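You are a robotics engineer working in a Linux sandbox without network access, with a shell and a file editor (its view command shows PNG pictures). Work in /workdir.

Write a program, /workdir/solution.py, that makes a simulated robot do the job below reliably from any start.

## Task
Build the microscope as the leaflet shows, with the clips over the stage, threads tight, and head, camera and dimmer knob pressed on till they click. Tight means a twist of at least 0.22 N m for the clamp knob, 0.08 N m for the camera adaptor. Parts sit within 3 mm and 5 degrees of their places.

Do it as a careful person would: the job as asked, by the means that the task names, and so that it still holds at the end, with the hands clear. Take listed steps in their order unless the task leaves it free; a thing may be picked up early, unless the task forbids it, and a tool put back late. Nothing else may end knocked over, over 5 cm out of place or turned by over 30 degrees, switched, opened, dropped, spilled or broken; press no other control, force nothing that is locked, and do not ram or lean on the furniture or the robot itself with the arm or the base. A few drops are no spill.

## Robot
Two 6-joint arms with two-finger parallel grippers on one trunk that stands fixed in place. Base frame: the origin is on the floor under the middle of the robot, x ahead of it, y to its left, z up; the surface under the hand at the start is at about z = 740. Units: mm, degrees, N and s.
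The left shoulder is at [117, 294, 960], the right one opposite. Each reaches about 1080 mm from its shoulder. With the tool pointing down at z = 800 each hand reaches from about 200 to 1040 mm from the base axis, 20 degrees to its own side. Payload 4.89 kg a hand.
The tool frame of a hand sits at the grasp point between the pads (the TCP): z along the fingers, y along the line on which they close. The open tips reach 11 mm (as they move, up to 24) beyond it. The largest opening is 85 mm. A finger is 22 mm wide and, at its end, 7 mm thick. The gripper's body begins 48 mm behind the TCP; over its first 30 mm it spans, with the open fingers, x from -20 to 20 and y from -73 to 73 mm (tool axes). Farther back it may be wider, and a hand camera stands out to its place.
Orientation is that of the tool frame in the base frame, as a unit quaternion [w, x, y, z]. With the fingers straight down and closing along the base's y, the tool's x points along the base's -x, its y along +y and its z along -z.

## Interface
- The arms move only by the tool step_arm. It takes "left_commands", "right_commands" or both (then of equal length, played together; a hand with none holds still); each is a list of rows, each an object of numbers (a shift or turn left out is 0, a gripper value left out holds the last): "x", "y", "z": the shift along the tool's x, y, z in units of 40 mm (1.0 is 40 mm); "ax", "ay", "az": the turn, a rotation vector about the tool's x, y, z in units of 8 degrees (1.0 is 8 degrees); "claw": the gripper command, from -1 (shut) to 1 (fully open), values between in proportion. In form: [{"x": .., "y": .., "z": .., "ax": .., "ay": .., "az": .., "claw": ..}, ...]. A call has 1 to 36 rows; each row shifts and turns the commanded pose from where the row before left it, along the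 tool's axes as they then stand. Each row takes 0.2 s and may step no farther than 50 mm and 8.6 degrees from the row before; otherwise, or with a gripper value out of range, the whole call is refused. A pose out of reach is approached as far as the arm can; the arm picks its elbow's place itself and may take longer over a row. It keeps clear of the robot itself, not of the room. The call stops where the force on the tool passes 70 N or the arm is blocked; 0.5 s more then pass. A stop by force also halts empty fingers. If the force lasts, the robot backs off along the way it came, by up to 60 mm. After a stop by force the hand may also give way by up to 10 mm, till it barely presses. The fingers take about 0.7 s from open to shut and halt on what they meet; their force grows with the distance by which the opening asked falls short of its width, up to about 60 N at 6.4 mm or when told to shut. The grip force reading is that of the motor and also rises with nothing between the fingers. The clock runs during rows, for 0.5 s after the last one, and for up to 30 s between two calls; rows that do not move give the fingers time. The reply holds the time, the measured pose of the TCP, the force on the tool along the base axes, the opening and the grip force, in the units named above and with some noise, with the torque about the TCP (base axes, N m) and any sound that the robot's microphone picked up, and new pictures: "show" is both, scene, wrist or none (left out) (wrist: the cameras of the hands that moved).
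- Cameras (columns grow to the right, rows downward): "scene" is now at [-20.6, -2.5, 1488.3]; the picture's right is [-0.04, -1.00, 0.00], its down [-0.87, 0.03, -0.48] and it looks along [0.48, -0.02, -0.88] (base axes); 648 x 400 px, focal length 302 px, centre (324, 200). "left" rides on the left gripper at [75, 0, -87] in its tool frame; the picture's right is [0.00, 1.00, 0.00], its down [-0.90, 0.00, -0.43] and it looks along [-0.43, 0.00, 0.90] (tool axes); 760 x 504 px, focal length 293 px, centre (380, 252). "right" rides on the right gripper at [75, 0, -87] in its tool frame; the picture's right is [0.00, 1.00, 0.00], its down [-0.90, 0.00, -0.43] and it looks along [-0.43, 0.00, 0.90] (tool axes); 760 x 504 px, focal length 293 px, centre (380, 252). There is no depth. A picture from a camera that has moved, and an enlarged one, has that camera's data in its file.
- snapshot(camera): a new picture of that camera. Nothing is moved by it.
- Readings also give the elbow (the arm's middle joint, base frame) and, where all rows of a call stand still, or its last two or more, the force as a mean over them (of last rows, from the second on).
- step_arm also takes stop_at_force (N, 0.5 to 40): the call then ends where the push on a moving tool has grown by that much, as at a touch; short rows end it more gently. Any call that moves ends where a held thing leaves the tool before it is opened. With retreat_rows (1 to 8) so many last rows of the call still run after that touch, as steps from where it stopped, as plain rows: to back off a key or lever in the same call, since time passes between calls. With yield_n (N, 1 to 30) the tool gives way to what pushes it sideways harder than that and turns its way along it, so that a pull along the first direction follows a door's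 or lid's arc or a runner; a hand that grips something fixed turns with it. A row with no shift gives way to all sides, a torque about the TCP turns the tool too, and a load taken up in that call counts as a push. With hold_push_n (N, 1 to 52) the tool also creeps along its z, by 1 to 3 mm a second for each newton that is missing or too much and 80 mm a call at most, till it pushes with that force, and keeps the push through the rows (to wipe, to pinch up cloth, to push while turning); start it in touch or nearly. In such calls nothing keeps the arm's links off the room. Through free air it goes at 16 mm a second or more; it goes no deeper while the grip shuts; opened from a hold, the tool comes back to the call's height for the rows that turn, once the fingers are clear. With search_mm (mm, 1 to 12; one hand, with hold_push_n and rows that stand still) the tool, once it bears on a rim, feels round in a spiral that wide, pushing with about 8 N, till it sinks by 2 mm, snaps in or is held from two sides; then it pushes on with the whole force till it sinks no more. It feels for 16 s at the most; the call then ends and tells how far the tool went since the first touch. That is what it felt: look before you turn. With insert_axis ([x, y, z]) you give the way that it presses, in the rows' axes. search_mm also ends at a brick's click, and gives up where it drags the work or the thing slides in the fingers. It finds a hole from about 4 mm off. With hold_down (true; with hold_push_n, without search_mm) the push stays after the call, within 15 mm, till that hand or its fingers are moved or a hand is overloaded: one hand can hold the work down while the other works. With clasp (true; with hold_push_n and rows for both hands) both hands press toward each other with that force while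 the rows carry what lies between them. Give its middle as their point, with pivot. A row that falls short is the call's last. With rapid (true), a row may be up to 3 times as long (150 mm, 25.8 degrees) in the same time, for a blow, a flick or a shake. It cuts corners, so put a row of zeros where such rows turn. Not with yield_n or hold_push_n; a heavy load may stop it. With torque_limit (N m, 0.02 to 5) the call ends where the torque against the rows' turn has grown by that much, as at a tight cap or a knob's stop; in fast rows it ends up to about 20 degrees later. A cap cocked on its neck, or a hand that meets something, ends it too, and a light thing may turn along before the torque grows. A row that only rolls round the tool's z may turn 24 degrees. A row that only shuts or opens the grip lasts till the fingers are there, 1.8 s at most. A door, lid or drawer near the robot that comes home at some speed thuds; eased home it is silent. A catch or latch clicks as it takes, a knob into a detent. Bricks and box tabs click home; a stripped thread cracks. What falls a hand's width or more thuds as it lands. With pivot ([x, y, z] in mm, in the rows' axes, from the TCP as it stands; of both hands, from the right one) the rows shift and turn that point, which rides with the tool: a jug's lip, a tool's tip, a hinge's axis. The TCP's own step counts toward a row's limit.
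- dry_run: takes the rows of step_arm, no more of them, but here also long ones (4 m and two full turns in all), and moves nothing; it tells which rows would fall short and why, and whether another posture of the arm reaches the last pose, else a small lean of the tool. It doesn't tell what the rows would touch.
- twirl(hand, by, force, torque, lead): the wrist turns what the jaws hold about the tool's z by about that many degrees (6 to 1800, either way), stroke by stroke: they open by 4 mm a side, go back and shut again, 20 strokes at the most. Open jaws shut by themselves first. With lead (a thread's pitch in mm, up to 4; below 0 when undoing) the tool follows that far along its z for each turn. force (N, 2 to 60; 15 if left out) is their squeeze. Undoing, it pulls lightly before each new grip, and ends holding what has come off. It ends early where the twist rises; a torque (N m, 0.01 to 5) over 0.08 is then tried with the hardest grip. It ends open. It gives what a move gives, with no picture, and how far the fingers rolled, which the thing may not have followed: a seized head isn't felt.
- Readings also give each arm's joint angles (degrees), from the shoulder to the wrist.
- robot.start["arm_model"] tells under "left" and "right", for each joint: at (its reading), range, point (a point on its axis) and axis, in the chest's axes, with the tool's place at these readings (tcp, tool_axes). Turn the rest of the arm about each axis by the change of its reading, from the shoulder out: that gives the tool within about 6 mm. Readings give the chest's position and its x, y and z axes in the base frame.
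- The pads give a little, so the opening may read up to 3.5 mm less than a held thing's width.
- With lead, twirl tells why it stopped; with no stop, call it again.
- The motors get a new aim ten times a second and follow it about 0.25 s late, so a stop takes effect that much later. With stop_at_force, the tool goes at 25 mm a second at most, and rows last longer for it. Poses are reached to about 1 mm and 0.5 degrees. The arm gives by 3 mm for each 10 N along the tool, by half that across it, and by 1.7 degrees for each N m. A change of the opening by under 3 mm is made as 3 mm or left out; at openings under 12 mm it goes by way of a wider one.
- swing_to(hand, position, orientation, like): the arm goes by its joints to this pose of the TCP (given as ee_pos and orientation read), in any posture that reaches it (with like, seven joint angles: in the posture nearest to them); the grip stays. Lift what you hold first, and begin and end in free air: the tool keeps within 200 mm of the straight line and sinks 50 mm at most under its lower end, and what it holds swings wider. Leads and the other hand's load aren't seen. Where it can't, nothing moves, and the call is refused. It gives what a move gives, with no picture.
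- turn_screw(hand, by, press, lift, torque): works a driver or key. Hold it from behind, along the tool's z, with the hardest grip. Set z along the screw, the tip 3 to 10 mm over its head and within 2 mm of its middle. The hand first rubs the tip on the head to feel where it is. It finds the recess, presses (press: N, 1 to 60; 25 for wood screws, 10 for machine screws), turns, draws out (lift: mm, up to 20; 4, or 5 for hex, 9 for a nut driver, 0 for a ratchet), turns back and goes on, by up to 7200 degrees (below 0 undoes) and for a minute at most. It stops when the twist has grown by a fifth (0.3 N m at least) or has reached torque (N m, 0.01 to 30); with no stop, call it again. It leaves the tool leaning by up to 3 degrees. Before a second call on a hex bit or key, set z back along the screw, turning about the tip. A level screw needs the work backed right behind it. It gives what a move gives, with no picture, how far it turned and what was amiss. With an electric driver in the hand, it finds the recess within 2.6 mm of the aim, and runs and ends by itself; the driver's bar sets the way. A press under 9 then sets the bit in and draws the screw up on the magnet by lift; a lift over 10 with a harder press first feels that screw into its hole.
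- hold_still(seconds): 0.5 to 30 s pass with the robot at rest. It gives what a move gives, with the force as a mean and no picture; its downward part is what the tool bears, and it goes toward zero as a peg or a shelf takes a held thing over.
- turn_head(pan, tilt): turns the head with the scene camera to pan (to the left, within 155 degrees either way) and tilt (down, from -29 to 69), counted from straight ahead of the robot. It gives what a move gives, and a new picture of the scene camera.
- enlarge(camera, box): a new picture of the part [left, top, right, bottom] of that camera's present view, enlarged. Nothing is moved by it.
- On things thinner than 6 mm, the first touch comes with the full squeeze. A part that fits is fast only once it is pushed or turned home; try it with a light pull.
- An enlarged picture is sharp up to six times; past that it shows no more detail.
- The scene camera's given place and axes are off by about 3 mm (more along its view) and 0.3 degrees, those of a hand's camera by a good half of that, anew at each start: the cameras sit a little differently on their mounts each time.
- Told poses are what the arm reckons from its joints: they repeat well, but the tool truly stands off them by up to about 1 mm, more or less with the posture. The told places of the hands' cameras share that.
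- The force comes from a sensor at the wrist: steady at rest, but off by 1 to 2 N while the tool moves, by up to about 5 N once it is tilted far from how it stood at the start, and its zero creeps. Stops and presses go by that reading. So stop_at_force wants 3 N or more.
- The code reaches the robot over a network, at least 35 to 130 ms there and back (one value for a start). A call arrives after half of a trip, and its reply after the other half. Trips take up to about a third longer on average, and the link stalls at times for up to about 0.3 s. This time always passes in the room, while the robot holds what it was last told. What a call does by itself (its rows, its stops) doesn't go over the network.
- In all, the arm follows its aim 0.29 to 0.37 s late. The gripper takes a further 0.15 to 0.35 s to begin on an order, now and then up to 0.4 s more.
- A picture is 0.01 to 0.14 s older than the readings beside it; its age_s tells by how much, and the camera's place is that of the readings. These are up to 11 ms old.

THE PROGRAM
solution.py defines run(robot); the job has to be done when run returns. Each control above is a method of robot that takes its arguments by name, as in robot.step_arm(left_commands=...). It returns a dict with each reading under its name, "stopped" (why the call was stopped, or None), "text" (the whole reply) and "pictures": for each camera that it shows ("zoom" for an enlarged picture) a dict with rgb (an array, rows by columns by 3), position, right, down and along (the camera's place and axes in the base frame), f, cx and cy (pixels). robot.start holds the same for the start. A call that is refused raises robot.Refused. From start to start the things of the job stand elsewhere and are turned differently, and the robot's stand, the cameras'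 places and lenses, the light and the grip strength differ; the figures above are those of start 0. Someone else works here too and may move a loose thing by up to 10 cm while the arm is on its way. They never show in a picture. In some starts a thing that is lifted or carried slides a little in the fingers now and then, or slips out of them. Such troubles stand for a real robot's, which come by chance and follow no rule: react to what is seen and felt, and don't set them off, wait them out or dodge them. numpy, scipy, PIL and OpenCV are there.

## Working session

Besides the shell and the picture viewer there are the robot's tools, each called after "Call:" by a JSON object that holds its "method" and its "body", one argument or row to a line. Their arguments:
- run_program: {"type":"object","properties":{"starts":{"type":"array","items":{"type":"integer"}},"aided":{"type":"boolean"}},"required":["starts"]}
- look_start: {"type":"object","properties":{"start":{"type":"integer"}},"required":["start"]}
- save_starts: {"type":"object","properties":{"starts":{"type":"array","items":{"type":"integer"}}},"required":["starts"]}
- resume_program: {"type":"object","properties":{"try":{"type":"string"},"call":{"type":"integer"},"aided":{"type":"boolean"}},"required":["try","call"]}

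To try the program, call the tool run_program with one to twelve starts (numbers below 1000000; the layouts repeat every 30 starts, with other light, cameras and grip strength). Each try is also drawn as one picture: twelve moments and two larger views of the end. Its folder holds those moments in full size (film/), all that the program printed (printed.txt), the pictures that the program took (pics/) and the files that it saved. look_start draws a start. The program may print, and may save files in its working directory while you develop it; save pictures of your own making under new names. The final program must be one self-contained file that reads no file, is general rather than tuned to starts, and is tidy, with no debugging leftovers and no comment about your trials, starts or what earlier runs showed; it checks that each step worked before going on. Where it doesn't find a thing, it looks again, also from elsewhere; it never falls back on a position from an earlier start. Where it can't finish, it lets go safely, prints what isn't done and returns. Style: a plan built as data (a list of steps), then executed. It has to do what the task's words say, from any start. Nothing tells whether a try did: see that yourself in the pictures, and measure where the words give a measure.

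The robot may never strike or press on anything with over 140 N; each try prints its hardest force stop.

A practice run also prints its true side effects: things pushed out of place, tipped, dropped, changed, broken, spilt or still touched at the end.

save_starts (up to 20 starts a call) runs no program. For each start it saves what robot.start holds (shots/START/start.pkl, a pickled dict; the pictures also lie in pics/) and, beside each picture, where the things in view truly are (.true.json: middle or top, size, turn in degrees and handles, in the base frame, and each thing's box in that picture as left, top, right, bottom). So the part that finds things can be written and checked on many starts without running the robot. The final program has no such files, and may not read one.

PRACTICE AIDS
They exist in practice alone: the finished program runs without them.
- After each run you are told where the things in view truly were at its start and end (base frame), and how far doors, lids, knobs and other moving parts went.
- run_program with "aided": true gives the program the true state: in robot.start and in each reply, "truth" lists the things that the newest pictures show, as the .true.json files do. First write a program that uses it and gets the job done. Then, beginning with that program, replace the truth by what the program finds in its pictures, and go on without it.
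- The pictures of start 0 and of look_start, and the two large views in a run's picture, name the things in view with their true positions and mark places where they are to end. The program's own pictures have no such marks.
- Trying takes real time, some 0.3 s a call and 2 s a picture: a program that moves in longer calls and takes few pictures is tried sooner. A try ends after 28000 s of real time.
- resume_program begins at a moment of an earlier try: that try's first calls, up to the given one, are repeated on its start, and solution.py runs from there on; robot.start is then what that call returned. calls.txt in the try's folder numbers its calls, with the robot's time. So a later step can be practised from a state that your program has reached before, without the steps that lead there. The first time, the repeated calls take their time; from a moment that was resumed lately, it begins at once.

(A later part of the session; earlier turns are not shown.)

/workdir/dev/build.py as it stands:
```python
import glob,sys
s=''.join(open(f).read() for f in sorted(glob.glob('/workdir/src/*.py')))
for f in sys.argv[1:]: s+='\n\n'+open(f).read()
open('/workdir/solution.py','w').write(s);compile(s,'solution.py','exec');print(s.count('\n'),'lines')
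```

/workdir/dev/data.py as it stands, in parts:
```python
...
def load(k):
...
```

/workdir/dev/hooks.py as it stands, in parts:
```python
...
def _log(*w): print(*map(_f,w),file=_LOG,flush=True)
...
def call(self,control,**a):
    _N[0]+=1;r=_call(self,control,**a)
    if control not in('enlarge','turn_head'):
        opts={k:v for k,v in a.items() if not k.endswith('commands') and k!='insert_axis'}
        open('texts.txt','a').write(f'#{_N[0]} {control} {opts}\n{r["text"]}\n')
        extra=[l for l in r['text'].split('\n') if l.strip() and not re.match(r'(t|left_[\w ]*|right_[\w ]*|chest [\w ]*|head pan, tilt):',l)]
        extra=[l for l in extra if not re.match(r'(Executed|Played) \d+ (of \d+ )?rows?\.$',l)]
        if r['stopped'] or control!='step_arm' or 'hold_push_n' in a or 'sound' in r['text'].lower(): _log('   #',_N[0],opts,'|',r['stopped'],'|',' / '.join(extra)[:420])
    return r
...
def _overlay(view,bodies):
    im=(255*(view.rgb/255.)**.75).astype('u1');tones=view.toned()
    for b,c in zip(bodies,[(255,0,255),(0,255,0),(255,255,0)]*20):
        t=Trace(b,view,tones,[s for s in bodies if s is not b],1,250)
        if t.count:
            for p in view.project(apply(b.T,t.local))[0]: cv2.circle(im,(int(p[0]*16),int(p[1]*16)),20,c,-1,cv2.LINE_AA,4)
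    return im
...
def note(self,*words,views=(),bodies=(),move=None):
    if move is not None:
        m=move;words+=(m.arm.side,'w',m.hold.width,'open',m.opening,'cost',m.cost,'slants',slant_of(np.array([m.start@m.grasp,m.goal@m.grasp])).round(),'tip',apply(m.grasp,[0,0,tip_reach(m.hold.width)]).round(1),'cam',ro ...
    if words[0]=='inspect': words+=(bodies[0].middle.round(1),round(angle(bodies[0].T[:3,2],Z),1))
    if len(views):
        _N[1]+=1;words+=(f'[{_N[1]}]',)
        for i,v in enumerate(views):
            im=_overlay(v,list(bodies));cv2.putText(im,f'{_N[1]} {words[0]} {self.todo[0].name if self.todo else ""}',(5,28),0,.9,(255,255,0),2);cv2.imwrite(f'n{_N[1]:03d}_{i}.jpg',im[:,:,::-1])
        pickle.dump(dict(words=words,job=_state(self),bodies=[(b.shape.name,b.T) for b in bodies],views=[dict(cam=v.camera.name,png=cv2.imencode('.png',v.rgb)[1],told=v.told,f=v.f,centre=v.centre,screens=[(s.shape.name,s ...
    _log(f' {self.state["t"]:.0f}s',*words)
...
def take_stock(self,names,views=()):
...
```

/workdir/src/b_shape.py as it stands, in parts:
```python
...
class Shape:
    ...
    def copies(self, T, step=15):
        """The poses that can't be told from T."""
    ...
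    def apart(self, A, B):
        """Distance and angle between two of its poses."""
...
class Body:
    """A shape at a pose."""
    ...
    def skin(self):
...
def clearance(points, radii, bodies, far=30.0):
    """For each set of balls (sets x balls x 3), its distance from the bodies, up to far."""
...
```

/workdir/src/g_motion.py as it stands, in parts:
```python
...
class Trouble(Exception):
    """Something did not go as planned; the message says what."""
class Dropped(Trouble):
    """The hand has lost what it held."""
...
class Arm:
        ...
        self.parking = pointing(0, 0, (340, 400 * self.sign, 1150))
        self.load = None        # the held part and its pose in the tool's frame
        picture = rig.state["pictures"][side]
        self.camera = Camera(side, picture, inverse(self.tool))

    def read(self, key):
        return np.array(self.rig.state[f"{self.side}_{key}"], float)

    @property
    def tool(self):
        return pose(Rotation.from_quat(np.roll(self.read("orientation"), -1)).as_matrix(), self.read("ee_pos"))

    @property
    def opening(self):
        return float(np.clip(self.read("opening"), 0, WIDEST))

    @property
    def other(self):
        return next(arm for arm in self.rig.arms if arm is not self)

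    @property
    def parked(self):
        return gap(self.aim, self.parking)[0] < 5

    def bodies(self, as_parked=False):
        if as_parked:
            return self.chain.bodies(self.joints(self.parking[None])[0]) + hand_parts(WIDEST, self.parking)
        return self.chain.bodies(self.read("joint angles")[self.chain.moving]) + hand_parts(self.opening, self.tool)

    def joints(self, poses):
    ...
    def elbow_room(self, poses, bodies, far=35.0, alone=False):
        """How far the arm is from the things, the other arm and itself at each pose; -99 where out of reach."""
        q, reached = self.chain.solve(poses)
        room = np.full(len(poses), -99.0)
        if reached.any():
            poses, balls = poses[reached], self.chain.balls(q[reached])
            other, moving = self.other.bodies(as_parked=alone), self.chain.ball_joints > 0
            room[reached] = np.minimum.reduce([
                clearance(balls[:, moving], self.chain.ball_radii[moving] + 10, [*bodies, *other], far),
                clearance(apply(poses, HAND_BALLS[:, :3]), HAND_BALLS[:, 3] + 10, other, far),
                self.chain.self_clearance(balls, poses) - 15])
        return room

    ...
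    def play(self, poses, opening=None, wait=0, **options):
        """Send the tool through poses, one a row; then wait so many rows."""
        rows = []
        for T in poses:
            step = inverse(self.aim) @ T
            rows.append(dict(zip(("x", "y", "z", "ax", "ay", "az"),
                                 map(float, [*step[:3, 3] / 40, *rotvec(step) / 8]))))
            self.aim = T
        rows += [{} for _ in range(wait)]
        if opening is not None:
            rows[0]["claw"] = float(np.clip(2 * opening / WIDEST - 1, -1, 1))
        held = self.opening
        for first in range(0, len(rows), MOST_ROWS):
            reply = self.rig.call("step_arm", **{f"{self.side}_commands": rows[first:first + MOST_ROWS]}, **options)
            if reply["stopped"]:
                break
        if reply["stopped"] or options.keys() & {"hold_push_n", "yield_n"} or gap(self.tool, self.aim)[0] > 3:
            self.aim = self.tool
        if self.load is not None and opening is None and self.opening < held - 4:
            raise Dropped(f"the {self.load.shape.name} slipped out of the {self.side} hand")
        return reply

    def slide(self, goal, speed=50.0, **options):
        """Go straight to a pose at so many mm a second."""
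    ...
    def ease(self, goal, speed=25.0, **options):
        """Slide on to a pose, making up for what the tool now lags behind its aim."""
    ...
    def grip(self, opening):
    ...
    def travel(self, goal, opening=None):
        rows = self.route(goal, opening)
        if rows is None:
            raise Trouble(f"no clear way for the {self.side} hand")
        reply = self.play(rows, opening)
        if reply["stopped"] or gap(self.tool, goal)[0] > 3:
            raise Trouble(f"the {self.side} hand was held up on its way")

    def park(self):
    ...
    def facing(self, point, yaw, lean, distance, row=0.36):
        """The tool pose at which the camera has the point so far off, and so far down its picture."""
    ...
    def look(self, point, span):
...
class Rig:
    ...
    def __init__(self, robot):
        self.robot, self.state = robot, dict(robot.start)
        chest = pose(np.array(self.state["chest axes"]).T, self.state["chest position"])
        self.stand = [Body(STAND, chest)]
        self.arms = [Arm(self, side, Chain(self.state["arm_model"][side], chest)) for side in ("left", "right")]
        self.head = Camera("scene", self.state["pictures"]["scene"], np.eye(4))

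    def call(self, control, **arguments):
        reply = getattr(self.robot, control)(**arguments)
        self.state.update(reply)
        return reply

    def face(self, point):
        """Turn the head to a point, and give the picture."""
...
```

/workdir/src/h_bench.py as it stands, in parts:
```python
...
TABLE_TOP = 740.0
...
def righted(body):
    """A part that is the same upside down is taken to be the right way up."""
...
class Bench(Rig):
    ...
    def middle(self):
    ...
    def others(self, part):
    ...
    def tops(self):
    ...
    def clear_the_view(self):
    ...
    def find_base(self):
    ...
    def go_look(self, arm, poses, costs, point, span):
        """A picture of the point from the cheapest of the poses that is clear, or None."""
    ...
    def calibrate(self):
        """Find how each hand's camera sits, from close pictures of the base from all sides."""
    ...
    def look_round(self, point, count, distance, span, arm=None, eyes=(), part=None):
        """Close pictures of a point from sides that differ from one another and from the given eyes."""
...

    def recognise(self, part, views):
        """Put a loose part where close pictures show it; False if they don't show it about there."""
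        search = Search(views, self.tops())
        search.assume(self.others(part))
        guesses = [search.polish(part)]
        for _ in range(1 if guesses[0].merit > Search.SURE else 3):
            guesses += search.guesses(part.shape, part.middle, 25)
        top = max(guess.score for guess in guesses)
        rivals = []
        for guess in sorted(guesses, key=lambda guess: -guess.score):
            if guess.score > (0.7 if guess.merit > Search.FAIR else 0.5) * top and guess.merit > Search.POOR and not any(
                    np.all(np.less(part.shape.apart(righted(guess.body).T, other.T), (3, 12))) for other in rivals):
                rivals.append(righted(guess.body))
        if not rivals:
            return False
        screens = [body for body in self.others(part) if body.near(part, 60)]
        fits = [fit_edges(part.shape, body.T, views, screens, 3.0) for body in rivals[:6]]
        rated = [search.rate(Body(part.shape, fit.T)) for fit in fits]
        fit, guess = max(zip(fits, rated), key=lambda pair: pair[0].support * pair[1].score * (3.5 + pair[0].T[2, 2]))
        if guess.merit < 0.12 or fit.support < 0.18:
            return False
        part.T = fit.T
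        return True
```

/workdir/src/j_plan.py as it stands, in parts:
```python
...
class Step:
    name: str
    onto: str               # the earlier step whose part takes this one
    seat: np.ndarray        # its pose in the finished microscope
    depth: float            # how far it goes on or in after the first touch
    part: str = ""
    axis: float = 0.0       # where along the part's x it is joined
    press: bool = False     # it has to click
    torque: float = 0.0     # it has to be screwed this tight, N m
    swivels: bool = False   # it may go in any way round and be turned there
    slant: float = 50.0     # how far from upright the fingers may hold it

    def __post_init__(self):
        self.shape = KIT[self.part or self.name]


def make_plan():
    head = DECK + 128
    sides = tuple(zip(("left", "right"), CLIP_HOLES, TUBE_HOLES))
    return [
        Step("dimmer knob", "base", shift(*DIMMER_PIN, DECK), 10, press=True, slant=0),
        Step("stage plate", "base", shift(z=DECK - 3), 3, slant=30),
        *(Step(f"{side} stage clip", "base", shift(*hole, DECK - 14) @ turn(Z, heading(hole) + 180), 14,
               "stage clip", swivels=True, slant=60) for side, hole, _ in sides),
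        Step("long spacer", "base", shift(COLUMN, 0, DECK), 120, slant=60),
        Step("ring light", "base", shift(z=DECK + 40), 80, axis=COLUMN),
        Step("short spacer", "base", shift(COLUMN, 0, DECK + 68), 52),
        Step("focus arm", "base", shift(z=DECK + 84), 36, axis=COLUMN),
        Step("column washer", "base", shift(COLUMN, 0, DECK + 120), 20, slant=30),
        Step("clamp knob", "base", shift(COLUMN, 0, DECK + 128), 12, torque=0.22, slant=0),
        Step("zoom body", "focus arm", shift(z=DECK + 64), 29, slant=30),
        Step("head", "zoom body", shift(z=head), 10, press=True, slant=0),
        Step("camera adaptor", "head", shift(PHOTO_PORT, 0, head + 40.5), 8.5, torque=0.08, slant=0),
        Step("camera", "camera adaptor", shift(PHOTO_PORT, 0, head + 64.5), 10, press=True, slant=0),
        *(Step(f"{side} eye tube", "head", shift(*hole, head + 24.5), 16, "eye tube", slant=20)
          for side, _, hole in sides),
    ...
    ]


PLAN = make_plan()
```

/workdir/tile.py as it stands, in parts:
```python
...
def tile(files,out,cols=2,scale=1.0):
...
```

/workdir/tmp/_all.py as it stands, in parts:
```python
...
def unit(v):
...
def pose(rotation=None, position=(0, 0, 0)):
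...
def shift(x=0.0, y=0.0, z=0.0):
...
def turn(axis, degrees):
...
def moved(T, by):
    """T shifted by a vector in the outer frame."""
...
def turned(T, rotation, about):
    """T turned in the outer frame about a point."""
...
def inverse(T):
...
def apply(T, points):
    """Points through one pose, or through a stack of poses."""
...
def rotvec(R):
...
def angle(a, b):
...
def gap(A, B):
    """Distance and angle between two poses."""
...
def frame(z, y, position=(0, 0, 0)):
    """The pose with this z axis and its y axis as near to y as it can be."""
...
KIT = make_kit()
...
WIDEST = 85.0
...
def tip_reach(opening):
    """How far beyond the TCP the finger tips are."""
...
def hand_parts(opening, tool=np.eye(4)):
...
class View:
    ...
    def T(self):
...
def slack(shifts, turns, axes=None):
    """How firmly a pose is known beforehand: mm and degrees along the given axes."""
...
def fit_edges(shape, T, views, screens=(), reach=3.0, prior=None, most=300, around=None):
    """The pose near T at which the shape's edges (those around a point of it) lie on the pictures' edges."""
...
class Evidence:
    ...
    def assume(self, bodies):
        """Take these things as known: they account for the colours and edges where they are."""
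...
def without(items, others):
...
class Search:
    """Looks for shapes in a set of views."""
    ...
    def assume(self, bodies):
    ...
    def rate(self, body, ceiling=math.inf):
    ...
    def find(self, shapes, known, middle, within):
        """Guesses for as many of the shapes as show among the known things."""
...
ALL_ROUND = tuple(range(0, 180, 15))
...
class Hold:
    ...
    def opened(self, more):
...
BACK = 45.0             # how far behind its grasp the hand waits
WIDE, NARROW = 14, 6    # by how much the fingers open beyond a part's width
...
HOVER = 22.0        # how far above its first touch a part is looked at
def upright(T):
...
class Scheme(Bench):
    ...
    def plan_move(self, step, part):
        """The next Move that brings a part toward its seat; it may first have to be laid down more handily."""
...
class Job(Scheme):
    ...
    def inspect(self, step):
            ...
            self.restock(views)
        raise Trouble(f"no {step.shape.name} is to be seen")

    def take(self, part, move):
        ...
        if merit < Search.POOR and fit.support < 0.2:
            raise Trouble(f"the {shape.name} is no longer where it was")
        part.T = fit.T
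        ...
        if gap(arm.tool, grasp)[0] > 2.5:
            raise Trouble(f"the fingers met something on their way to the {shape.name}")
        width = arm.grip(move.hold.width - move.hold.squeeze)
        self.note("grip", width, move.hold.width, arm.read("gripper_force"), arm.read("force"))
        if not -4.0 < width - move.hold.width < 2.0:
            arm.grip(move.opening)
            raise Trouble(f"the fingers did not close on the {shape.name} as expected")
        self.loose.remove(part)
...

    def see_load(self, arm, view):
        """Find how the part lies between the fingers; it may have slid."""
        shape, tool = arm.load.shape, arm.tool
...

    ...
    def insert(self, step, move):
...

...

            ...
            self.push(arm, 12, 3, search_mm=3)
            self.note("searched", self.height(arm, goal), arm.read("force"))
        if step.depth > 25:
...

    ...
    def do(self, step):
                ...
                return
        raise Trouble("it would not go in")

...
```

View /workdir/tmp/a.png

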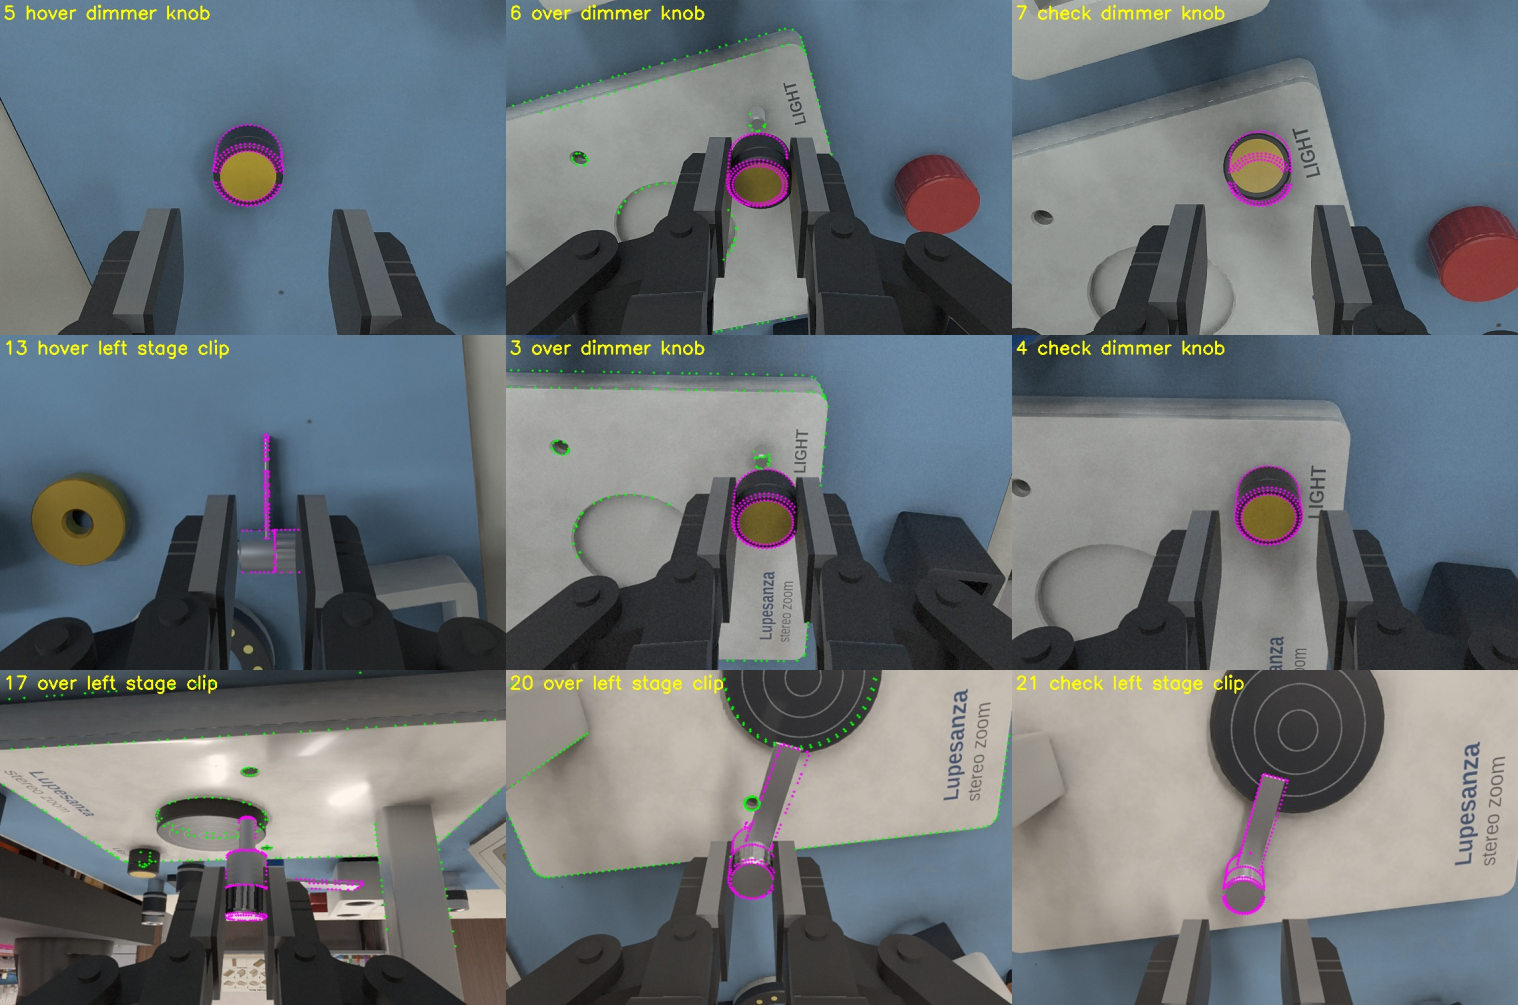

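```bash
cd /workdir && python - <<'E'
s=open('src/g_motion.py').read()
s=s.replace('''    def bodies(self, as_parked=False):
        if as_parked:
            return self.chain.bodies(self.joints(self.parking[None])[0]) + hand_parts(WIDEST, self.parking)
        return self.chain.bodies(self.read("joint angles")[self.chain.moving]) + hand_parts(self.opening, self.tool)
''','''    @property
    def held(self):
        return Body(self.load.shape, self.tool @ self.load.T)

    def bodies(self, at=None):
        """Its links and fingers, as they are or with the tool at a pose."""
        if at is not None:
            return self.chain.bodies(self.joints(at[None])[0]) + hand_parts(self.opening, at)
        return self.chain.bodies(self.read("joint angles")[self.chain.moving]) + hand_parts(self.opening, self.tool)
''')
s=s.replace("self.other.bodies(as_parked=alone)","self.other.bodies(self.other.parking if alone else None)")
s=s.replace('''        if reply["stopped"] or options.keys() & {"hold_push_n", "yield_n"} or gap(self.tool, self.aim)[0] > 3:
            self.aim = self.tool
        if self.load is not None and opening is None and self.opening < held - 4:
            raise Dropped(f"the {self.load.shape.name} slipped out of the {self.side} hand")
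        return reply
''','''        off, askew = gap(self.tool, self.aim)
        if reply["stopped"] or "hold_push_n" in options or off > 1.5 or askew > 1:
            self.aim = self.tool if askew > 1 else pose(self.aim[:3, :3], self.tool[:3, 3])
        if self.load is not None and opening is None and self.opening < held - 2.5:
            raise Dropped(f"the {self.load.shape.name} slipped out of the {self.side} hand")
        return reply
''')
s=s.replace('''        if reply["stopped"] or gap(self.tool, goal)[0] > 3:
            raise Trouble(f"the {self.side} hand was held up on its way")
''','''        if reply["stopped"] or gap(self.tool, goal)[0] > 10:
            raise Trouble(f"the {self.side} hand was held up on its way")
        if gap(self.tool, goal)[0] > 2:
            self.ease(goal)
''')
s=s.replace('''        self.state.update(reply)
        return reply
''','''        self.state.update(reply)
        self.sounds += str(reply.get("heard") or "")
        return reply
''').replace('''        self.robot, self.state = robot, dict(robot.start)
''','''        self.robot, self.state, self.sounds = robot, dict(robot.start), ""
''')
open('src/g_motion.py','w').write(s)

s=open('src/h_bench.py').read()
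s=s.replace('''    def recognise(self, part, views):''','''    def watch(self, worker, part, mouth, stops, span):
        """A picture by the other hand, from the side, of a part that a hand holds over a mouth and takes to the stops."""
        arm, point = worker.other, (part.middle + mouth) / 2
        poses = np.array([arm.facing(point, yaw, lean, distance, 0.17) for yaw in range(0, 360, 20)
                          for lean in (-10, 5, 20) for distance in (240, 320, 420)])
        room = arm.elbow_room(poses, [body for T in stops for body in worker.bodies(T)])
        poses = poses[room > 15]
        if not len(poses):
            return None
        eyes = (poses @ arm.camera.seat)[:, :3, 3]
        marks = np.concatenate([part.skin[::len(part.shape.skin) // 16], np.tile(mouth + 3 * Z, (5, 1))])
        lines = marks[:, None] + np.geomspace(5, 220, 24)[:, None] * unit(eyes[:, None] - marks)[:, :, None]
        hidden = clearance(lines.reshape(-1, 24, 3), 1.0, self.bodies + worker.bodies(), 1.0) < 0
        alike = np.abs(unit(eyes - point) @ unit((worker.tool @ worker.camera.seat)[:3, 3] - point))
        costs = (8 * hidden.reshape(len(poses), -1).mean(1) + 5 * alike ** 2 + np.linalg.norm(eyes - point, axis=1) / 120
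                 + 3 * unit(eyes - point)[:, 2] ** 2 + np.abs(arm.joints(poses) - arm.joints(arm.aim[None])).max(1) / 120)
        return self.go_look(arm, poses, costs, point, span)

    def seek(self, part):
        """Look for a part near where it was; False if it doesn't show there."""
        near = np.append(part.middle[:2], TABLE_TOP + 20)
        self.loose = [*without(self.loose, [part]), Body(KIT["unseen parts"], self.furniture[1].T)]
        try:
            views = self.look_round(near, 4, 290, 320, part=self.loose[-1])
        finally:
            self.loose[-1] = part
        guesses = Search(views, self.tops()).find([part.shape], self.others(part), near, 150)
        if guesses:
            part.T = righted(guesses[0].body).T
        return bool(guesses)

    def recognise(self, part, views):''')
open('src/h_bench.py','w').write(s)

s=open('src/j_plan.py').read()
s=s.replace('''    press: bool = False     # it has to click
''','''    press: tuple = ()       # the point on it that is pressed till it clicks
''').replace("10, press=True, slant=0),\n        Step(\"stage plate\"","10, press=(0, 0, 15), slant=0),\n        Step(\"stage plate\"")
s=s.replace("shift(z=head), 10, press=True","shift(z=head), 10, press=(-4, 0, 40.5)").replace("10, press=True","10, press=(0, 0, 36.1)")
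open('src/j_plan.py','w').write(s)
E
cat > src/l_job.py <<'E'


# ---------------------------------------------------------------------------
# Doing the steps
# ---------------------------------------------------------------------------

def span_for(shape):
    return float(np.clip(2.2 * shape.radius + 50, 100, 200))


class Job(Scheme):
    def __init__(self, robot):
        super().__init__(robot)
        self.todo = list(PLAN)
        self.part = self.move = None        # the part at hand, and how it is being moved

    def note(self, *words, **things):
        pass

    def screens_for(self, part, *more):
        return [body for body in [*self.others(part), *more] if body.shape.spacing <= 3 and body.near(part, 60)]

    def restock(self, views=()):
        self.take_stock([step.shape.name for step in self.todo], views)

    def inspect(self, step):
        """Choose a loose part for the step, and find out just how it lies."""
        views = []
        for attempt in range(6):
            parts = [part for part in self.loose if part.shape is step.shape]
            if self.part not in parts:
                self.part = min(parts, key=lambda part: np.linalg.norm(part.middle - self.mouth(step)), default=None)
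            if self.part is not None:
                part, views = self.part, []
                for _ in range(2):
                    views += self.look_round(part.middle, 2, 150 + part.shape.radius, span_for(part.shape) + 50,
                                             eyes=[view.eye for view in views], part=part)
                    seen = self.recognise(part, views)
                    self.note("inspect", seen, views=views, bodies=[part])
                    if seen:
                        return part
            if self.part is None or attempt % 2 or not self.seek(self.part):
                self.restock(views)
        raise Trouble(f"no {step.shape.name} is to be seen")

    def take(self, part, move):
        arm, shape = move.arm, part.shape
        arm.other.park()
        arm.travel(part.T @ move.grasp @ shift(z=-BACK), move.opening)
        view = arm.look(part.middle, span_for(shape))
        fit = fit_edges(shape, part.T, [view], self.screens_for(part), 2.5, slack(0.6, 0.7))
        self.note("hover", fit.support, fit.T[:3, 3] - part.T[:3, 3], gap(fit.T, part.T)[1], views=[view], bodies=[Body(shape, fit.T)])
        if fit.support < 0.12 and fit.count > 40:
            raise Trouble(f"the {shape.name} is no longer where it was")
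        part.T = fit.T
        grasp = part.T @ move.grasp
        arm.ease(grasp @ shift(z=-28), 50)
        arm.ease(grasp, stop_at_force=8)
        if gap(arm.tool, grasp)[0] > 2.5:
            raise Trouble(f"the fingers met something on their way to the {shape.name}")
        width = arm.grip(move.hold.width - move.hold.squeeze)
        self.note("grip", width, move.hold.width, arm.read("gripper_force"), arm.read("force"))
        if not max(move.hold.width - 4.0, 0.5) < width < move.hold.width + 2.0:
            arm.grip(move.opening)
            raise Trouble(f"the fingers did not close on the {shape.name} as expected")
        self.loose.remove(part)
        arm.load = Body(shape, inverse(arm.tool) @ part.T)
        arm.load.T[1, 3] -= apply(arm.load.T @ move.hold.at, (0, 0, (move.hold.low + move.hold.high) / 2))[1]
        arm.slide(moved(arm.aim, 30 * Z), 40)

    def anchor(self, step, views, part):
        """Shift each view so that it shows the part that takes the step's part where that is known to be."""
        parent = self.built[step.onto]
        mouth = apply(inverse(parent.T), self.mouth(step))
        for view in views:
            fit = fit_edges(parent.shape, parent.T, [view], self.screens_for(parent, part), 3.0, slack(1.2, 0.2),
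                            around=mouth)
            view.told = moved(view.told, self.mouth(step) - apply(fit.T, mouth))
            self.note("anchor", view.camera.name, fit.support, fit.count, apply(fit.T, mouth) - self.mouth(step))

    def see_load(self, arm, views):
        """Find how the part lies between the fingers; it may have slid."""
        held, tool = arm.held, arm.tool
        shape, screens = held.shape, self.screens_for(held)
        pinch = apply(tool, (0, 0, tip_reach(arm.opening) - 5))
        slides = np.array([moved(turned(held.T, turn(tool[:3, 1], tip), pinch), tool[:3, :3] @ (x, 0, z))
                           for tip in range(-24, 25, 6) for x in range(-8, 9, 2) for z in range(-8, 15, 2)])
        search = Search(views, self.tops())
        search.assume(self.bodies)
        scores = search.marks(shape, slides)[0]
        prior = slack(1.5, (0.7, 3.0, 3.0 if self.move.hold.across == ALL_ROUND else 0.7), tool)
        fits = [fit_edges(shape, T, views, screens, 3.0, prior) for T in (held.T, *slides[np.argsort(-scores)[:3]])]
        fit = max(fits, key=lambda fit: fit.support * (1.0 if fit is not fits[0] else 1.15 if len(views) > 1 else 1.5))
        merit = search.rate(Body(shape, fit.T)).merit
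        self.note("load", [round(f.support, 2) for f in fits], merit, tool[:3, :3].T @ (apply(fit.T, shape.middle) - held.middle),
                  tool[:3, :3].T @ rotvec(fit.T @ inverse(held.T)), views=views, bodies=[Body(shape, fit.T), *screens])
        if merit < Search.POOR and fit.support < 0.15:
            raise Trouble(f"the {shape.name} doesn't show between the fingers")
        arm.load.T = inverse(tool) @ fit.T

    def let_go(self, arm):
        """Open the fingers a little, and take the part as loose again."""
        self.part.T, arm.load = arm.held.T, None
        self.loose.append(self.part)
        arm.grip(self.move.hold.opened(NARROW))

    def put_down(self, arm, goal):
        arm.travel(shift(z=HOVER) @ goal @ inverse(arm.load.T))
        self.see_load(arm, [arm.look(arm.held.middle, span_for(arm.load.shape))])
        arm.ease(shift(z=7) @ goal @ inverse(arm.load.T), 40)
        arm.ease(shift(z=-1.0) @ goal @ inverse(arm.load.T), 10, stop_at_force=4)
        self.let_go(arm)
        arm.slide(arm.aim @ shift(z=-BACK), 60)

    def insert(self, step, arm, goal):
        """Bring the held part down into its seat, as far as a light push takes it."""
        def tool_at(height):
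            return shift(z=height) @ goal @ inverse(arm.load.T)

        def height():
            return float(apply(arm.held.T, (step.axis, 0, 0))[2] - goal[2, 3])

        arm.travel(tool_at(step.depth + HOVER))
        mouth, span = self.mouth(step), span_for(step.shape) + 10
        side = self.watch(arm, arm.held, mouth, [tool_at(0), tool_at(0) @ shift(z=-BACK - 30)], span + 20)
        views = [view for view in (arm.look((mouth + arm.held.middle) / 2, span), side) if view]
        self.anchor(step, views, arm.held)
        self.see_load(arm, views)
        arm.ease(tool_at(step.depth + 6), 40)
        arm.ease(tool_at(max(step.depth - 18, 0) - 1), 10, stop_at_force=5)
        self.note("touch", height(), step.depth)
        if height() > max(step.depth - 4.0, 1.5):
            arm.play([], wait=3, hold_push_n=10, search_mm=3, insert_axis=[float(v) for v in -arm.tool[2, :3]])
            self.note("searched", height(), arm.read("force"))
        if not step.torque:
            arm.slide(moved(arm.aim, -(height() + 5) * Z), 25 if step.depth > 25 else 10, stop_at_force=14)
            self.note("down", height(), arm.read("force"))

    def screw(self, step, arm):
        for _ in range(3):
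            reply = self.call("twirl", hand=arm.side, by=1080, force=25, torque=1.5 * step.torque, lead=1.25)
            arm.aim = arm.tool
            self.note("twirl", arm.tool[2, 3])
            if "twist" in reply["text"]:
                break

    def press(self, step, arm):
        """Press the part home with the shut finger tips."""
        top = apply(self.seat(step), step.press)
        above = frame(-Z, arm.tool[:3, 1], top + (step.depth + 6 + tip_reach(0)) * Z)
        arm.slide(moved(arm.aim, max(above[2, 3] - arm.tool[2, 3], 0) * Z), 50)
        arm.ease(above, opening=0, wait=4)
        for speed in (8, 16):
            arm.ease(moved(above, -(step.depth + 6 + 20) * Z), speed, stop_at_force=40)
            self.note("pressed", arm.tool[2, 3] - tip_reach(0) - top[2], self.sounds)
            arm.ease(above, 40)
            if self.sounds:
                break

    def check(self, step, arm):
        """Whether pictures show the part in its seat."""
        part, seat, span = self.part, self.seat(step), span_for(step.shape) + 10
        start = Body(step.shape, min(step.shape.copies(seat), key=lambda T: gap(T, part.T)[1]))
        part.T = start.T
        views = [each.look(start.middle, span) for each in (arm, arm.other) if not each.parked]
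        self.anchor(step, views, start)
        fit = fit_edges(step.shape, start.T, views, self.screens_for(part), 3.0, slack((1, 1, 3), (2, 2, 4)))
        self.note("check", fit.support, apply(fit.T, step.shape.middle) - start.middle, rotvec(fit.T @ inverse(start.T)), views=views, bodies=[Body(step.shape, fit.T)])
        part.T = upright(fit.T)
        part.T[2, 3] = seat[2, 3]
        return True

    def attempt(self, step):
        """Take the step's part and move it once; True if it then sits as it should."""
        part = self.inspect(step)
        self.move = move = self.plan_move(step, part)
        arm, seat = move.arm, self.seat(step)
        self.note("move", move=move)
        self.take(part, move)
        if gap(move.goal, seat)[0] > 1:
            self.put_down(arm, move.goal)
            return False
        self.sounds = ""
        self.insert(step, arm, move.goal)
        if step.torque:
            self.screw(step, arm)
        self.let_go(arm)
        if step.press and not self.sounds:
            self.press(step, arm)
        arm.slide(arm.aim @ shift(z=-BACK), 60, opening=move.hold.opened(NARROW))
        return step.shape.apart(move.goal, seat)[1] < 1 and self.check(step, arm)

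    def recover(self, trouble):
        """Get the hands empty and clear."""
        self.note("TROUBLE", trouble)
        for arm in self.arms:
            if arm.load is not None and isinstance(trouble, Dropped):
                self.part.T, arm.load = moved(arm.held.T, (TABLE_TOP + 20 - arm.held.middle[2]) * Z), None
                self.loose.append(self.part)
            if arm.load is not None:
                raise trouble
            if arm.room(arm.aim[None])[0] < 15:
                arm.slide(arm.aim @ shift(z=-BACK), 50)

    def do(self, step):
        self.part = None
        for _ in range(8):
            try:
                if self.attempt(step):
                    self.loose.remove(self.part)
                    self.built[step.name] = self.part
                    return
            except Trouble as trouble:
                self.recover(trouble)
        raise Trouble("it would not go in")

    def prepare(self):
        self.find_base()
        self.calibrate()
        self.restock()

    def work(self):
        while self.todo:
            self.do(self.todo[0])
            self.todo.pop(0)
        self.clear_the_view()


def run(robot):
    job = Job(robot)
    job.prepare()
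    job.work()
E
python - <<'E'
s=open('/workdir/dev/hooks.py').read()
s=s.replace("""if r['stopped'] or control!='step_arm' or 'hold_push_n' in a or 'sound' in r['text'].lower(): _log('   #',_N[0],opts,'|',r['stopped'],'|',' / '.join(extra)[:420])""",
"""extra=[l for l in extra if not re.search('joints allow|changed by as much|stops so far',l)]
        if extra: _log('   #',_N[0],control,*opts.values(),'|',' / '.join(extra)[:520])""")
s=s.replace("    if len(views):\n","""    if words[0] in('load','check','hover','inspect') and len(bodies):
        c=[t for t in self.state.get('truth') or [] if t['name']==bodies[0].shape.name and 'centre' in t];mid=sum(bodies[0].bounds)/2
        if c: t=min(c,key=lambda t:np.linalg.norm(mid-t['centre']));words+=('ERR',(mid-t['centre']).round(1),'tilt',round(angle(bodies[0].T[:3,2],Z)),t.get('tilt'))
    if len(views):
""")
s=s.replace("for b,c in zip(bodies,[(255,0,255),(0,255,0),(255,255,0)]*20)","for b,c in zip(bodies,[(255,0,255)]+[(0,255,0)]*60)")
open('/workdir/dev/hooks.py','w').write(s)
E
echo '{"cached":1,"stop":10}' > tmp/cfg.json; python dev/build.py dev/hooks.py
```

```text
2507 lines
```

Call:
{"method": "run_program", "body": {
  "starts": [0,3,13,19],
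  "aided": true
}}

```text
start 0: the program ran to its end; ended at 238 s after 102 calls; force stops 0; side effects: none; picture: runs/011_start0/film.png
truly, at the start (base frame, mm): stage plate middle [235.0, 138.0, 756.0], turned -40.0 degrees; stage clip middle [275.0, 337.0, 752.0], turned -12.0 degrees; stage clip middle [433.0, 148.0, 756.0], turned -145.0 degrees; long spacer middle [256.0, 37.0, 770.0], turned 83.0 degrees; short spacer middle [363.0, 282.0, 758.0], turned 93.0 degrees; ring light middle [467.0, 230.0, 764.0], turned -90.0 degrees; focus arm middle [468.0, 303.0, 768.0], turned -90.0 degrees; column washer middle [215.0, 233.0, 752.0], turned -160.0 degrees; zoom body middle [335.0, 184.0, 787.0], turned -157.0 degrees; eye tube middle [253.0, -288.0, 769.0], turned 129.0 degrees; eyepiece middle [355.0, -93.0, 768.0], turned 174.0 degrees; eye cup middle [434.0, -231.0, 759.0], turned 93.0 degrees; eye tube middle [595.0, -197.0, 769.0], turned -166.0 degrees; eyepiece middle [285.0, -202.0, 768.0], turned -143.0 degrees; eye cup middle [535.0, -272.0, 759.0], turned 157.0 degrees; dimmer knob middle [600.0, -149.0, 757.0], turned 22.0 degrees
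truly, at the end (base frame, mm): stage plate middle [395.0, 25.0, 774.0], turned -42.0 degrees; stage clip middle [275.0, 338.0, 752.0], turned -14.0 degrees; stage clip middle [437.0, 75.0, 776.0], turned -90.0 degrees; long spacer middle [256.0, 37.0, 770.0], turned 83.0 degrees; short spacer middle [363.0, 282.0, 758.0], turned 93.0 degrees; ring light middle [467.0, 230.0, 764.0], turned -90.0 degrees; focus arm middle [468.0, 303.0, 768.0], turned -90.0 degrees; column washer middle [215.0, 233.0, 752.0], turned -160.0 degrees; zoom body middle [335.0, 184.0, 787.0], turned -157.0 degrees; eye tube middle [253.0, -288.0, 769.0], turned 129.0 degrees; eyepiece middle [355.0, -93.0, 768.0], turned 174.0 degrees; eye cup middle [434.0, -231.0, 759.0], turned 93.0 degrees; eye tube middle [595.0, -197.0, 769.0], turned -166.0 degrees; eyepiece middle [285.0, -202.0, 768.0], turned -143.0 degrees; dimmer knob middle [340.0, -25.0, 780.0], turned 21.0 degrees; clamp knob middle [350.0, 336.0, 760.0], turned 164.0 degrees
te["t"]:.0f} real {time.time()-_T0:.0f}');return _do(self,step)
                                                                                                       ~~~^^^^^^^^^^^
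  File "solution.py", line 2405, in do
    raise Trouble("it would not go in")
<run_path>.Trouble: it would not go in

start 3: the program ran to its end; ended at 2089 s after 1003 calls; force stops 0; side effects: none; picture: runs/011_start3/film.png
truly, at the start (base frame, mm): stage plate middle [379.0, 60.0, 756.0], turned 166.0 degrees; stage clip middle [380.0, 264.0, 746.0], turned 40.0 degrees; stage clip middle [498.0, 191.0, 756.0], turned -179.0 degrees; long spacer middle [389.0, -19.0, 770.0], turned -119.0 degrees; short spacer middle [628.0, 41.0, 758.0], turned -72.0 degrees; ring light middle [616.0, 130.0, 764.0], turned -90.0 degrees; focus arm middle [630.0, 244.0, 768.0], turned 47.0 degrees; column washer middle [506.0, 98.0, 754.0], turned -143.0 degrees; zoom body middle [403.0, -112.0, 787.0], turned 61.0 degrees; eye tube middle [725.0, -315.0, 769.0], turned 6.0 degrees; eyepiece middle [625.0, -327.0, 768.0], turned 9.0 degrees; eye cup middle [362.0, -355.0, 756.0], turned 161.0 degrees; eye tube middle [394.0, -280.0, 769.0], turned 160.0 degrees; eyepiece middle [460.0, -437.0, 753.0], turned 15.0 degrees; eye cup middle [486.0, -216.0, 759.0], turned 149.0 degrees; dimmer knob middle [556.0, -255.0, 757.0], turned 98.0 degrees
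truly, at the end (base frame, mm): stage plate middle [545.0, -75.0, 774.0], turned 161.0 degrees; stage clip middle [580.0, 12.0, 756.0], turned 41.0 degrees; stage clip middle [586.0, -22.0, 776.0], turned -78.0 degrees; long spacer middle [389.0, -19.0, 770.0], turned -119.0 degrees; short spacer middle [628.0, 41.0, 758.0], turned -72.0 degrees; ring light middle [617.0, 130.0, 764.0], turned -90.0 degrees; focus arm middle [630.0, 244.0, 768.0], turned 47.0 degrees; column washer middle [506.0, 98.0, 754.0], turned -143.0 degrees; zoom body middle [403.0, -112.0, 787.0], turned 61.0 degrees; eye tube middle [725.0, -315.0, 769.0], turned 6.0 degrees; eyepiece middle [625.0, -327.0, 768.0], turned 9.0 degrees; eye tube middle [394.0, -280.0, 769.0], turned 160.0 degrees; eye cup middle [486.0, -216.0, 759.0], turned 149.0 degrees; dimmer knob middle [490.0, -125.0, 780.0], turned 92.0 degrees; clamp knob middle [463.0, 235.0, 760.0], turned -76.0 degrees; prism head middle [658.0, -240.0, 778.0], turned -90.0 degrees
te["t"]:.0f} real {time.time()-_T0:.0f}');return _do(self,step)
                                                                                                       ~~~^^^^^^^^^^^
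  File "solution.py", line 2405, in do
    raise Trouble("it would not go in")
<run_path>.Trouble: it would not go in

start 13: the program ran to its end; ended at 186 s after 86 calls; force stops 0; side effects: ms clip1 is still touched; picture: runs/011_start13/film.png
truly, at the start (base frame, mm): stage plate middle [380.0, 160.0, 756.0], turned -90.0 degrees; stage clip middle [381.0, 343.0, 753.0], turned -95.0 degrees; stage clip middle [465.0, 262.0, 756.0], turned -10.0 degrees; long spacer middle [460.0, 150.0, 770.0], turned -90.0 degrees; short spacer middle [535.0, 150.0, 758.0], turned -90.0 degrees; ring light middle [566.0, 230.0, 764.0], turned -90.0 degrees; focus arm middle [567.0, 303.0, 768.0], turned -90.0 degrees; column washer middle [461.0, 203.0, 754.0], turned 167.0 degrees; zoom body middle [445.0, -121.0, 787.0], turned -90.0 degrees; eye tube middle [367.0, -89.0, 769.0], turned -113.0 degrees; eyepiece middle [720.0, -134.0, 768.0], turned -76.0 degrees; eye cup middle [577.0, -232.0, 759.0], turned -121.0 degrees; eye tube middle [480.0, -255.0, 771.0], turned -90.0 degrees; eyepiece middle [638.0, -269.0, 768.0], turned -36.0 degrees; eye cup middle [360.0, -230.0, 759.0], turned -90.0 degrees; dimmer knob middle [310.0, -243.0, 752.0], turned -155.0 degrees
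truly, at the end (base frame, mm): stage plate middle [495.0, 25.0, 774.0], turned -93.0 degrees; stage clip middle [370.0, 143.0, 777.0], turned 138.0 degrees; long spacer middle [460.0, 150.0, 770.0], turned -90.0 degrees; short spacer middle [535.0, 150.0, 758.0], turned -90.0 degrees; ring light middle [567.0, 230.0, 764.0], turned -90.0 degrees; focus arm middle [568.0, 303.0, 768.0], turned -90.0 degrees; column washer middle [461.0, 203.0, 754.0], turned 167.0 degrees; zoom body middle [445.0, -120.0, 787.0], turned -90.0 degrees; eye tube middle [367.0, -89.0, 769.0], turned -114.0 degrees; eyepiece middle [720.0, -134.0, 768.0], turned -76.0 degrees; eye cup middle [577.0, -232.0, 759.0], turned -121.0 degrees; eye tube middle [480.0, -255.0, 771.0], turned -90.0 degrees; eyepiece middle [638.0, -269.0, 768.0], turned -37.0 degrees; eye cup middle [360.0, -230.0, 759.0], turned -90.0 degrees; dimmer knob middle [440.0, -25.0, 780.0], turned 31.0 degrees; clamp knob middle [371.0, 48.0, 760.0], turned 149.0 degrees
.middle, span_for(arm.load.shape))])
    ~~~~~~~~~~~~~^^^^^^^^^^^^^^^^^^^^^^^^^^^^^^^^^^^^^^^^^^^^^^^^^^^^^^^^^^^^
  File "solution.py", line 2288, in see_load
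    raise Trouble(f"the {shape.name} doesn't show between the fingers")
<run_path>.Trouble: the stage clip doesn't show between the fingers

start 19: the program ran to its end; ended at 295 s after 116 calls; force stops 0; side effects: none; picture: runs/011_start19/film.png
truly, at the start (base frame, mm): stage plate middle [358.0, 174.0, 756.0], turned 64.0 degrees; stage clip middle [308.0, 328.0, 756.0], turned -167.0 degrees; stage clip middle [280.0, 59.0, 753.0], turned -43.0 degrees; long spacer middle [403.0, 308.0, 770.0], turned 95.0 degrees; short spacer middle [283.0, 250.0, 758.0], turned -31.0 degrees; ring light middle [490.0, 162.0, 764.0], turned -90.0 degrees; focus arm middle [528.0, 323.0, 768.0], turned 81.0 degrees; column washer middle [401.0, 254.0, 754.0], turned -161.0 degrees; zoom body middle [395.0, -121.0, 787.0], turned -90.0 degrees; eye tube middle [470.0, -149.0, 769.0], turned -19.0 degrees; eyepiece middle [296.0, -266.0, 768.0], turned -71.0 degrees; eye cup middle [263.0, -216.0, 756.0], turned -92.0 degrees; eye tube middle [636.0, -270.0, 769.0], turned -152.0 degrees; eyepiece middle [397.0, -374.0, 753.0], turned -47.0 degrees; eye cup middle [476.0, -93.0, 759.0], turned 62.0 degrees; dimmer knob middle [336.0, -102.0, 757.0], turned -132.0 degrees
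truly, at the end (base frame, mm): stage plate middle [445.0, 25.0, 774.0], turned 70.0 degrees; stage clip middle [308.0, 328.0, 756.0], turned -167.0 degrees; stage clip middle [462.0, 61.0, 776.0], turned 150.0 degrees; long spacer middle [403.0, 308.0, 770.0], turned 95.0 degrees; short spacer middle [283.0, 250.0, 758.0], turned -31.0 degrees; ring light middle [490.0, 162.0, 764.0], turned -90.0 degrees; focus arm middle [528.0, 323.0, 768.0], turned 81.0 degrees; column washer middle [401.0, 254.0, 754.0], turned -162.0 degrees; zoom body middle [395.0, -120.0, 787.0], turned -90.0 degrees; eye tube middle [470.0, -149.0, 769.0], turned -19.0 degrees; eyepiece middle [296.0, -266.0, 768.0], turned -71.0 degrees; eye cup middle [263.0, -216.0, 756.0], turned -92.0 degrees; eye tube middle [636.0, -270.0, 769.0], turned -152.0 degrees; eyepiece middle [397.0, -374.0, 753.0], turned -47.0 degrees; eye cup middle [476.0, -93.0, 759.0], turned 62.0 degrees; dimmer knob middle [390.0, -25.0, 780.0], turned -137.0 degrees
te["t"]:.0f} real {time.time()-_T0:.0f}');return _do(self,step)
                                                                                                       ~~~^^^^^^^^^^^
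  File "solution.py", line 2405, in do
    raise Trouble("it would not go in")
<run_path>.Trouble: it would not go in
```

```bash
cd /workdir && wc -l src/*.py dev/*.py && ls runs | tail -20
```

```text
   112 src/a_geo.py
   321 src/b_shape.py
   102 src/c_kit.py
   141 src/d_arm.py
   201 src/e_view.py
   475 src/f_find.py
   257 src/g_motion.py
   248 src/h_bench.py
   193 src/i_grasp.py
    51 src/j_plan.py
    89 src/k_job.py
   232 src/l_job.py
    12 dev/bad.py
     4 dev/build.py
    21 dev/data.py
    17 dev/det.py
    43 dev/dimfit.py
    38 dev/e1.py
    83 dev/hooks.py
    63 dev/joint.py
    21 dev/lib.py
    35 dev/looks.py
    12 dev/m1.py
    11 dev/margin.py
    16 dev/mkfound.py
    14 dev/pic.py
    23 dev/plantest.py
    21 dev/prep.py
    25 dev/r_cal.py
    35 dev/r_survey.py
    17 dev/rect.py
    10 dev/show1.py
     7 dev/show2.py
     7 dev/t.py
    10 dev/v.py
    14 dev/why.py
    31 dev/x.py
  3012 total
008_start16
008_start17
008_start19
008_start3
008_start5
008_start6
008_start7
008_start8
009_start10
009_start13
009_start17
009_start5
010_start0
010_start13
010_start19
010_start3
011_start0
011_start13
011_start19
011_start3
```

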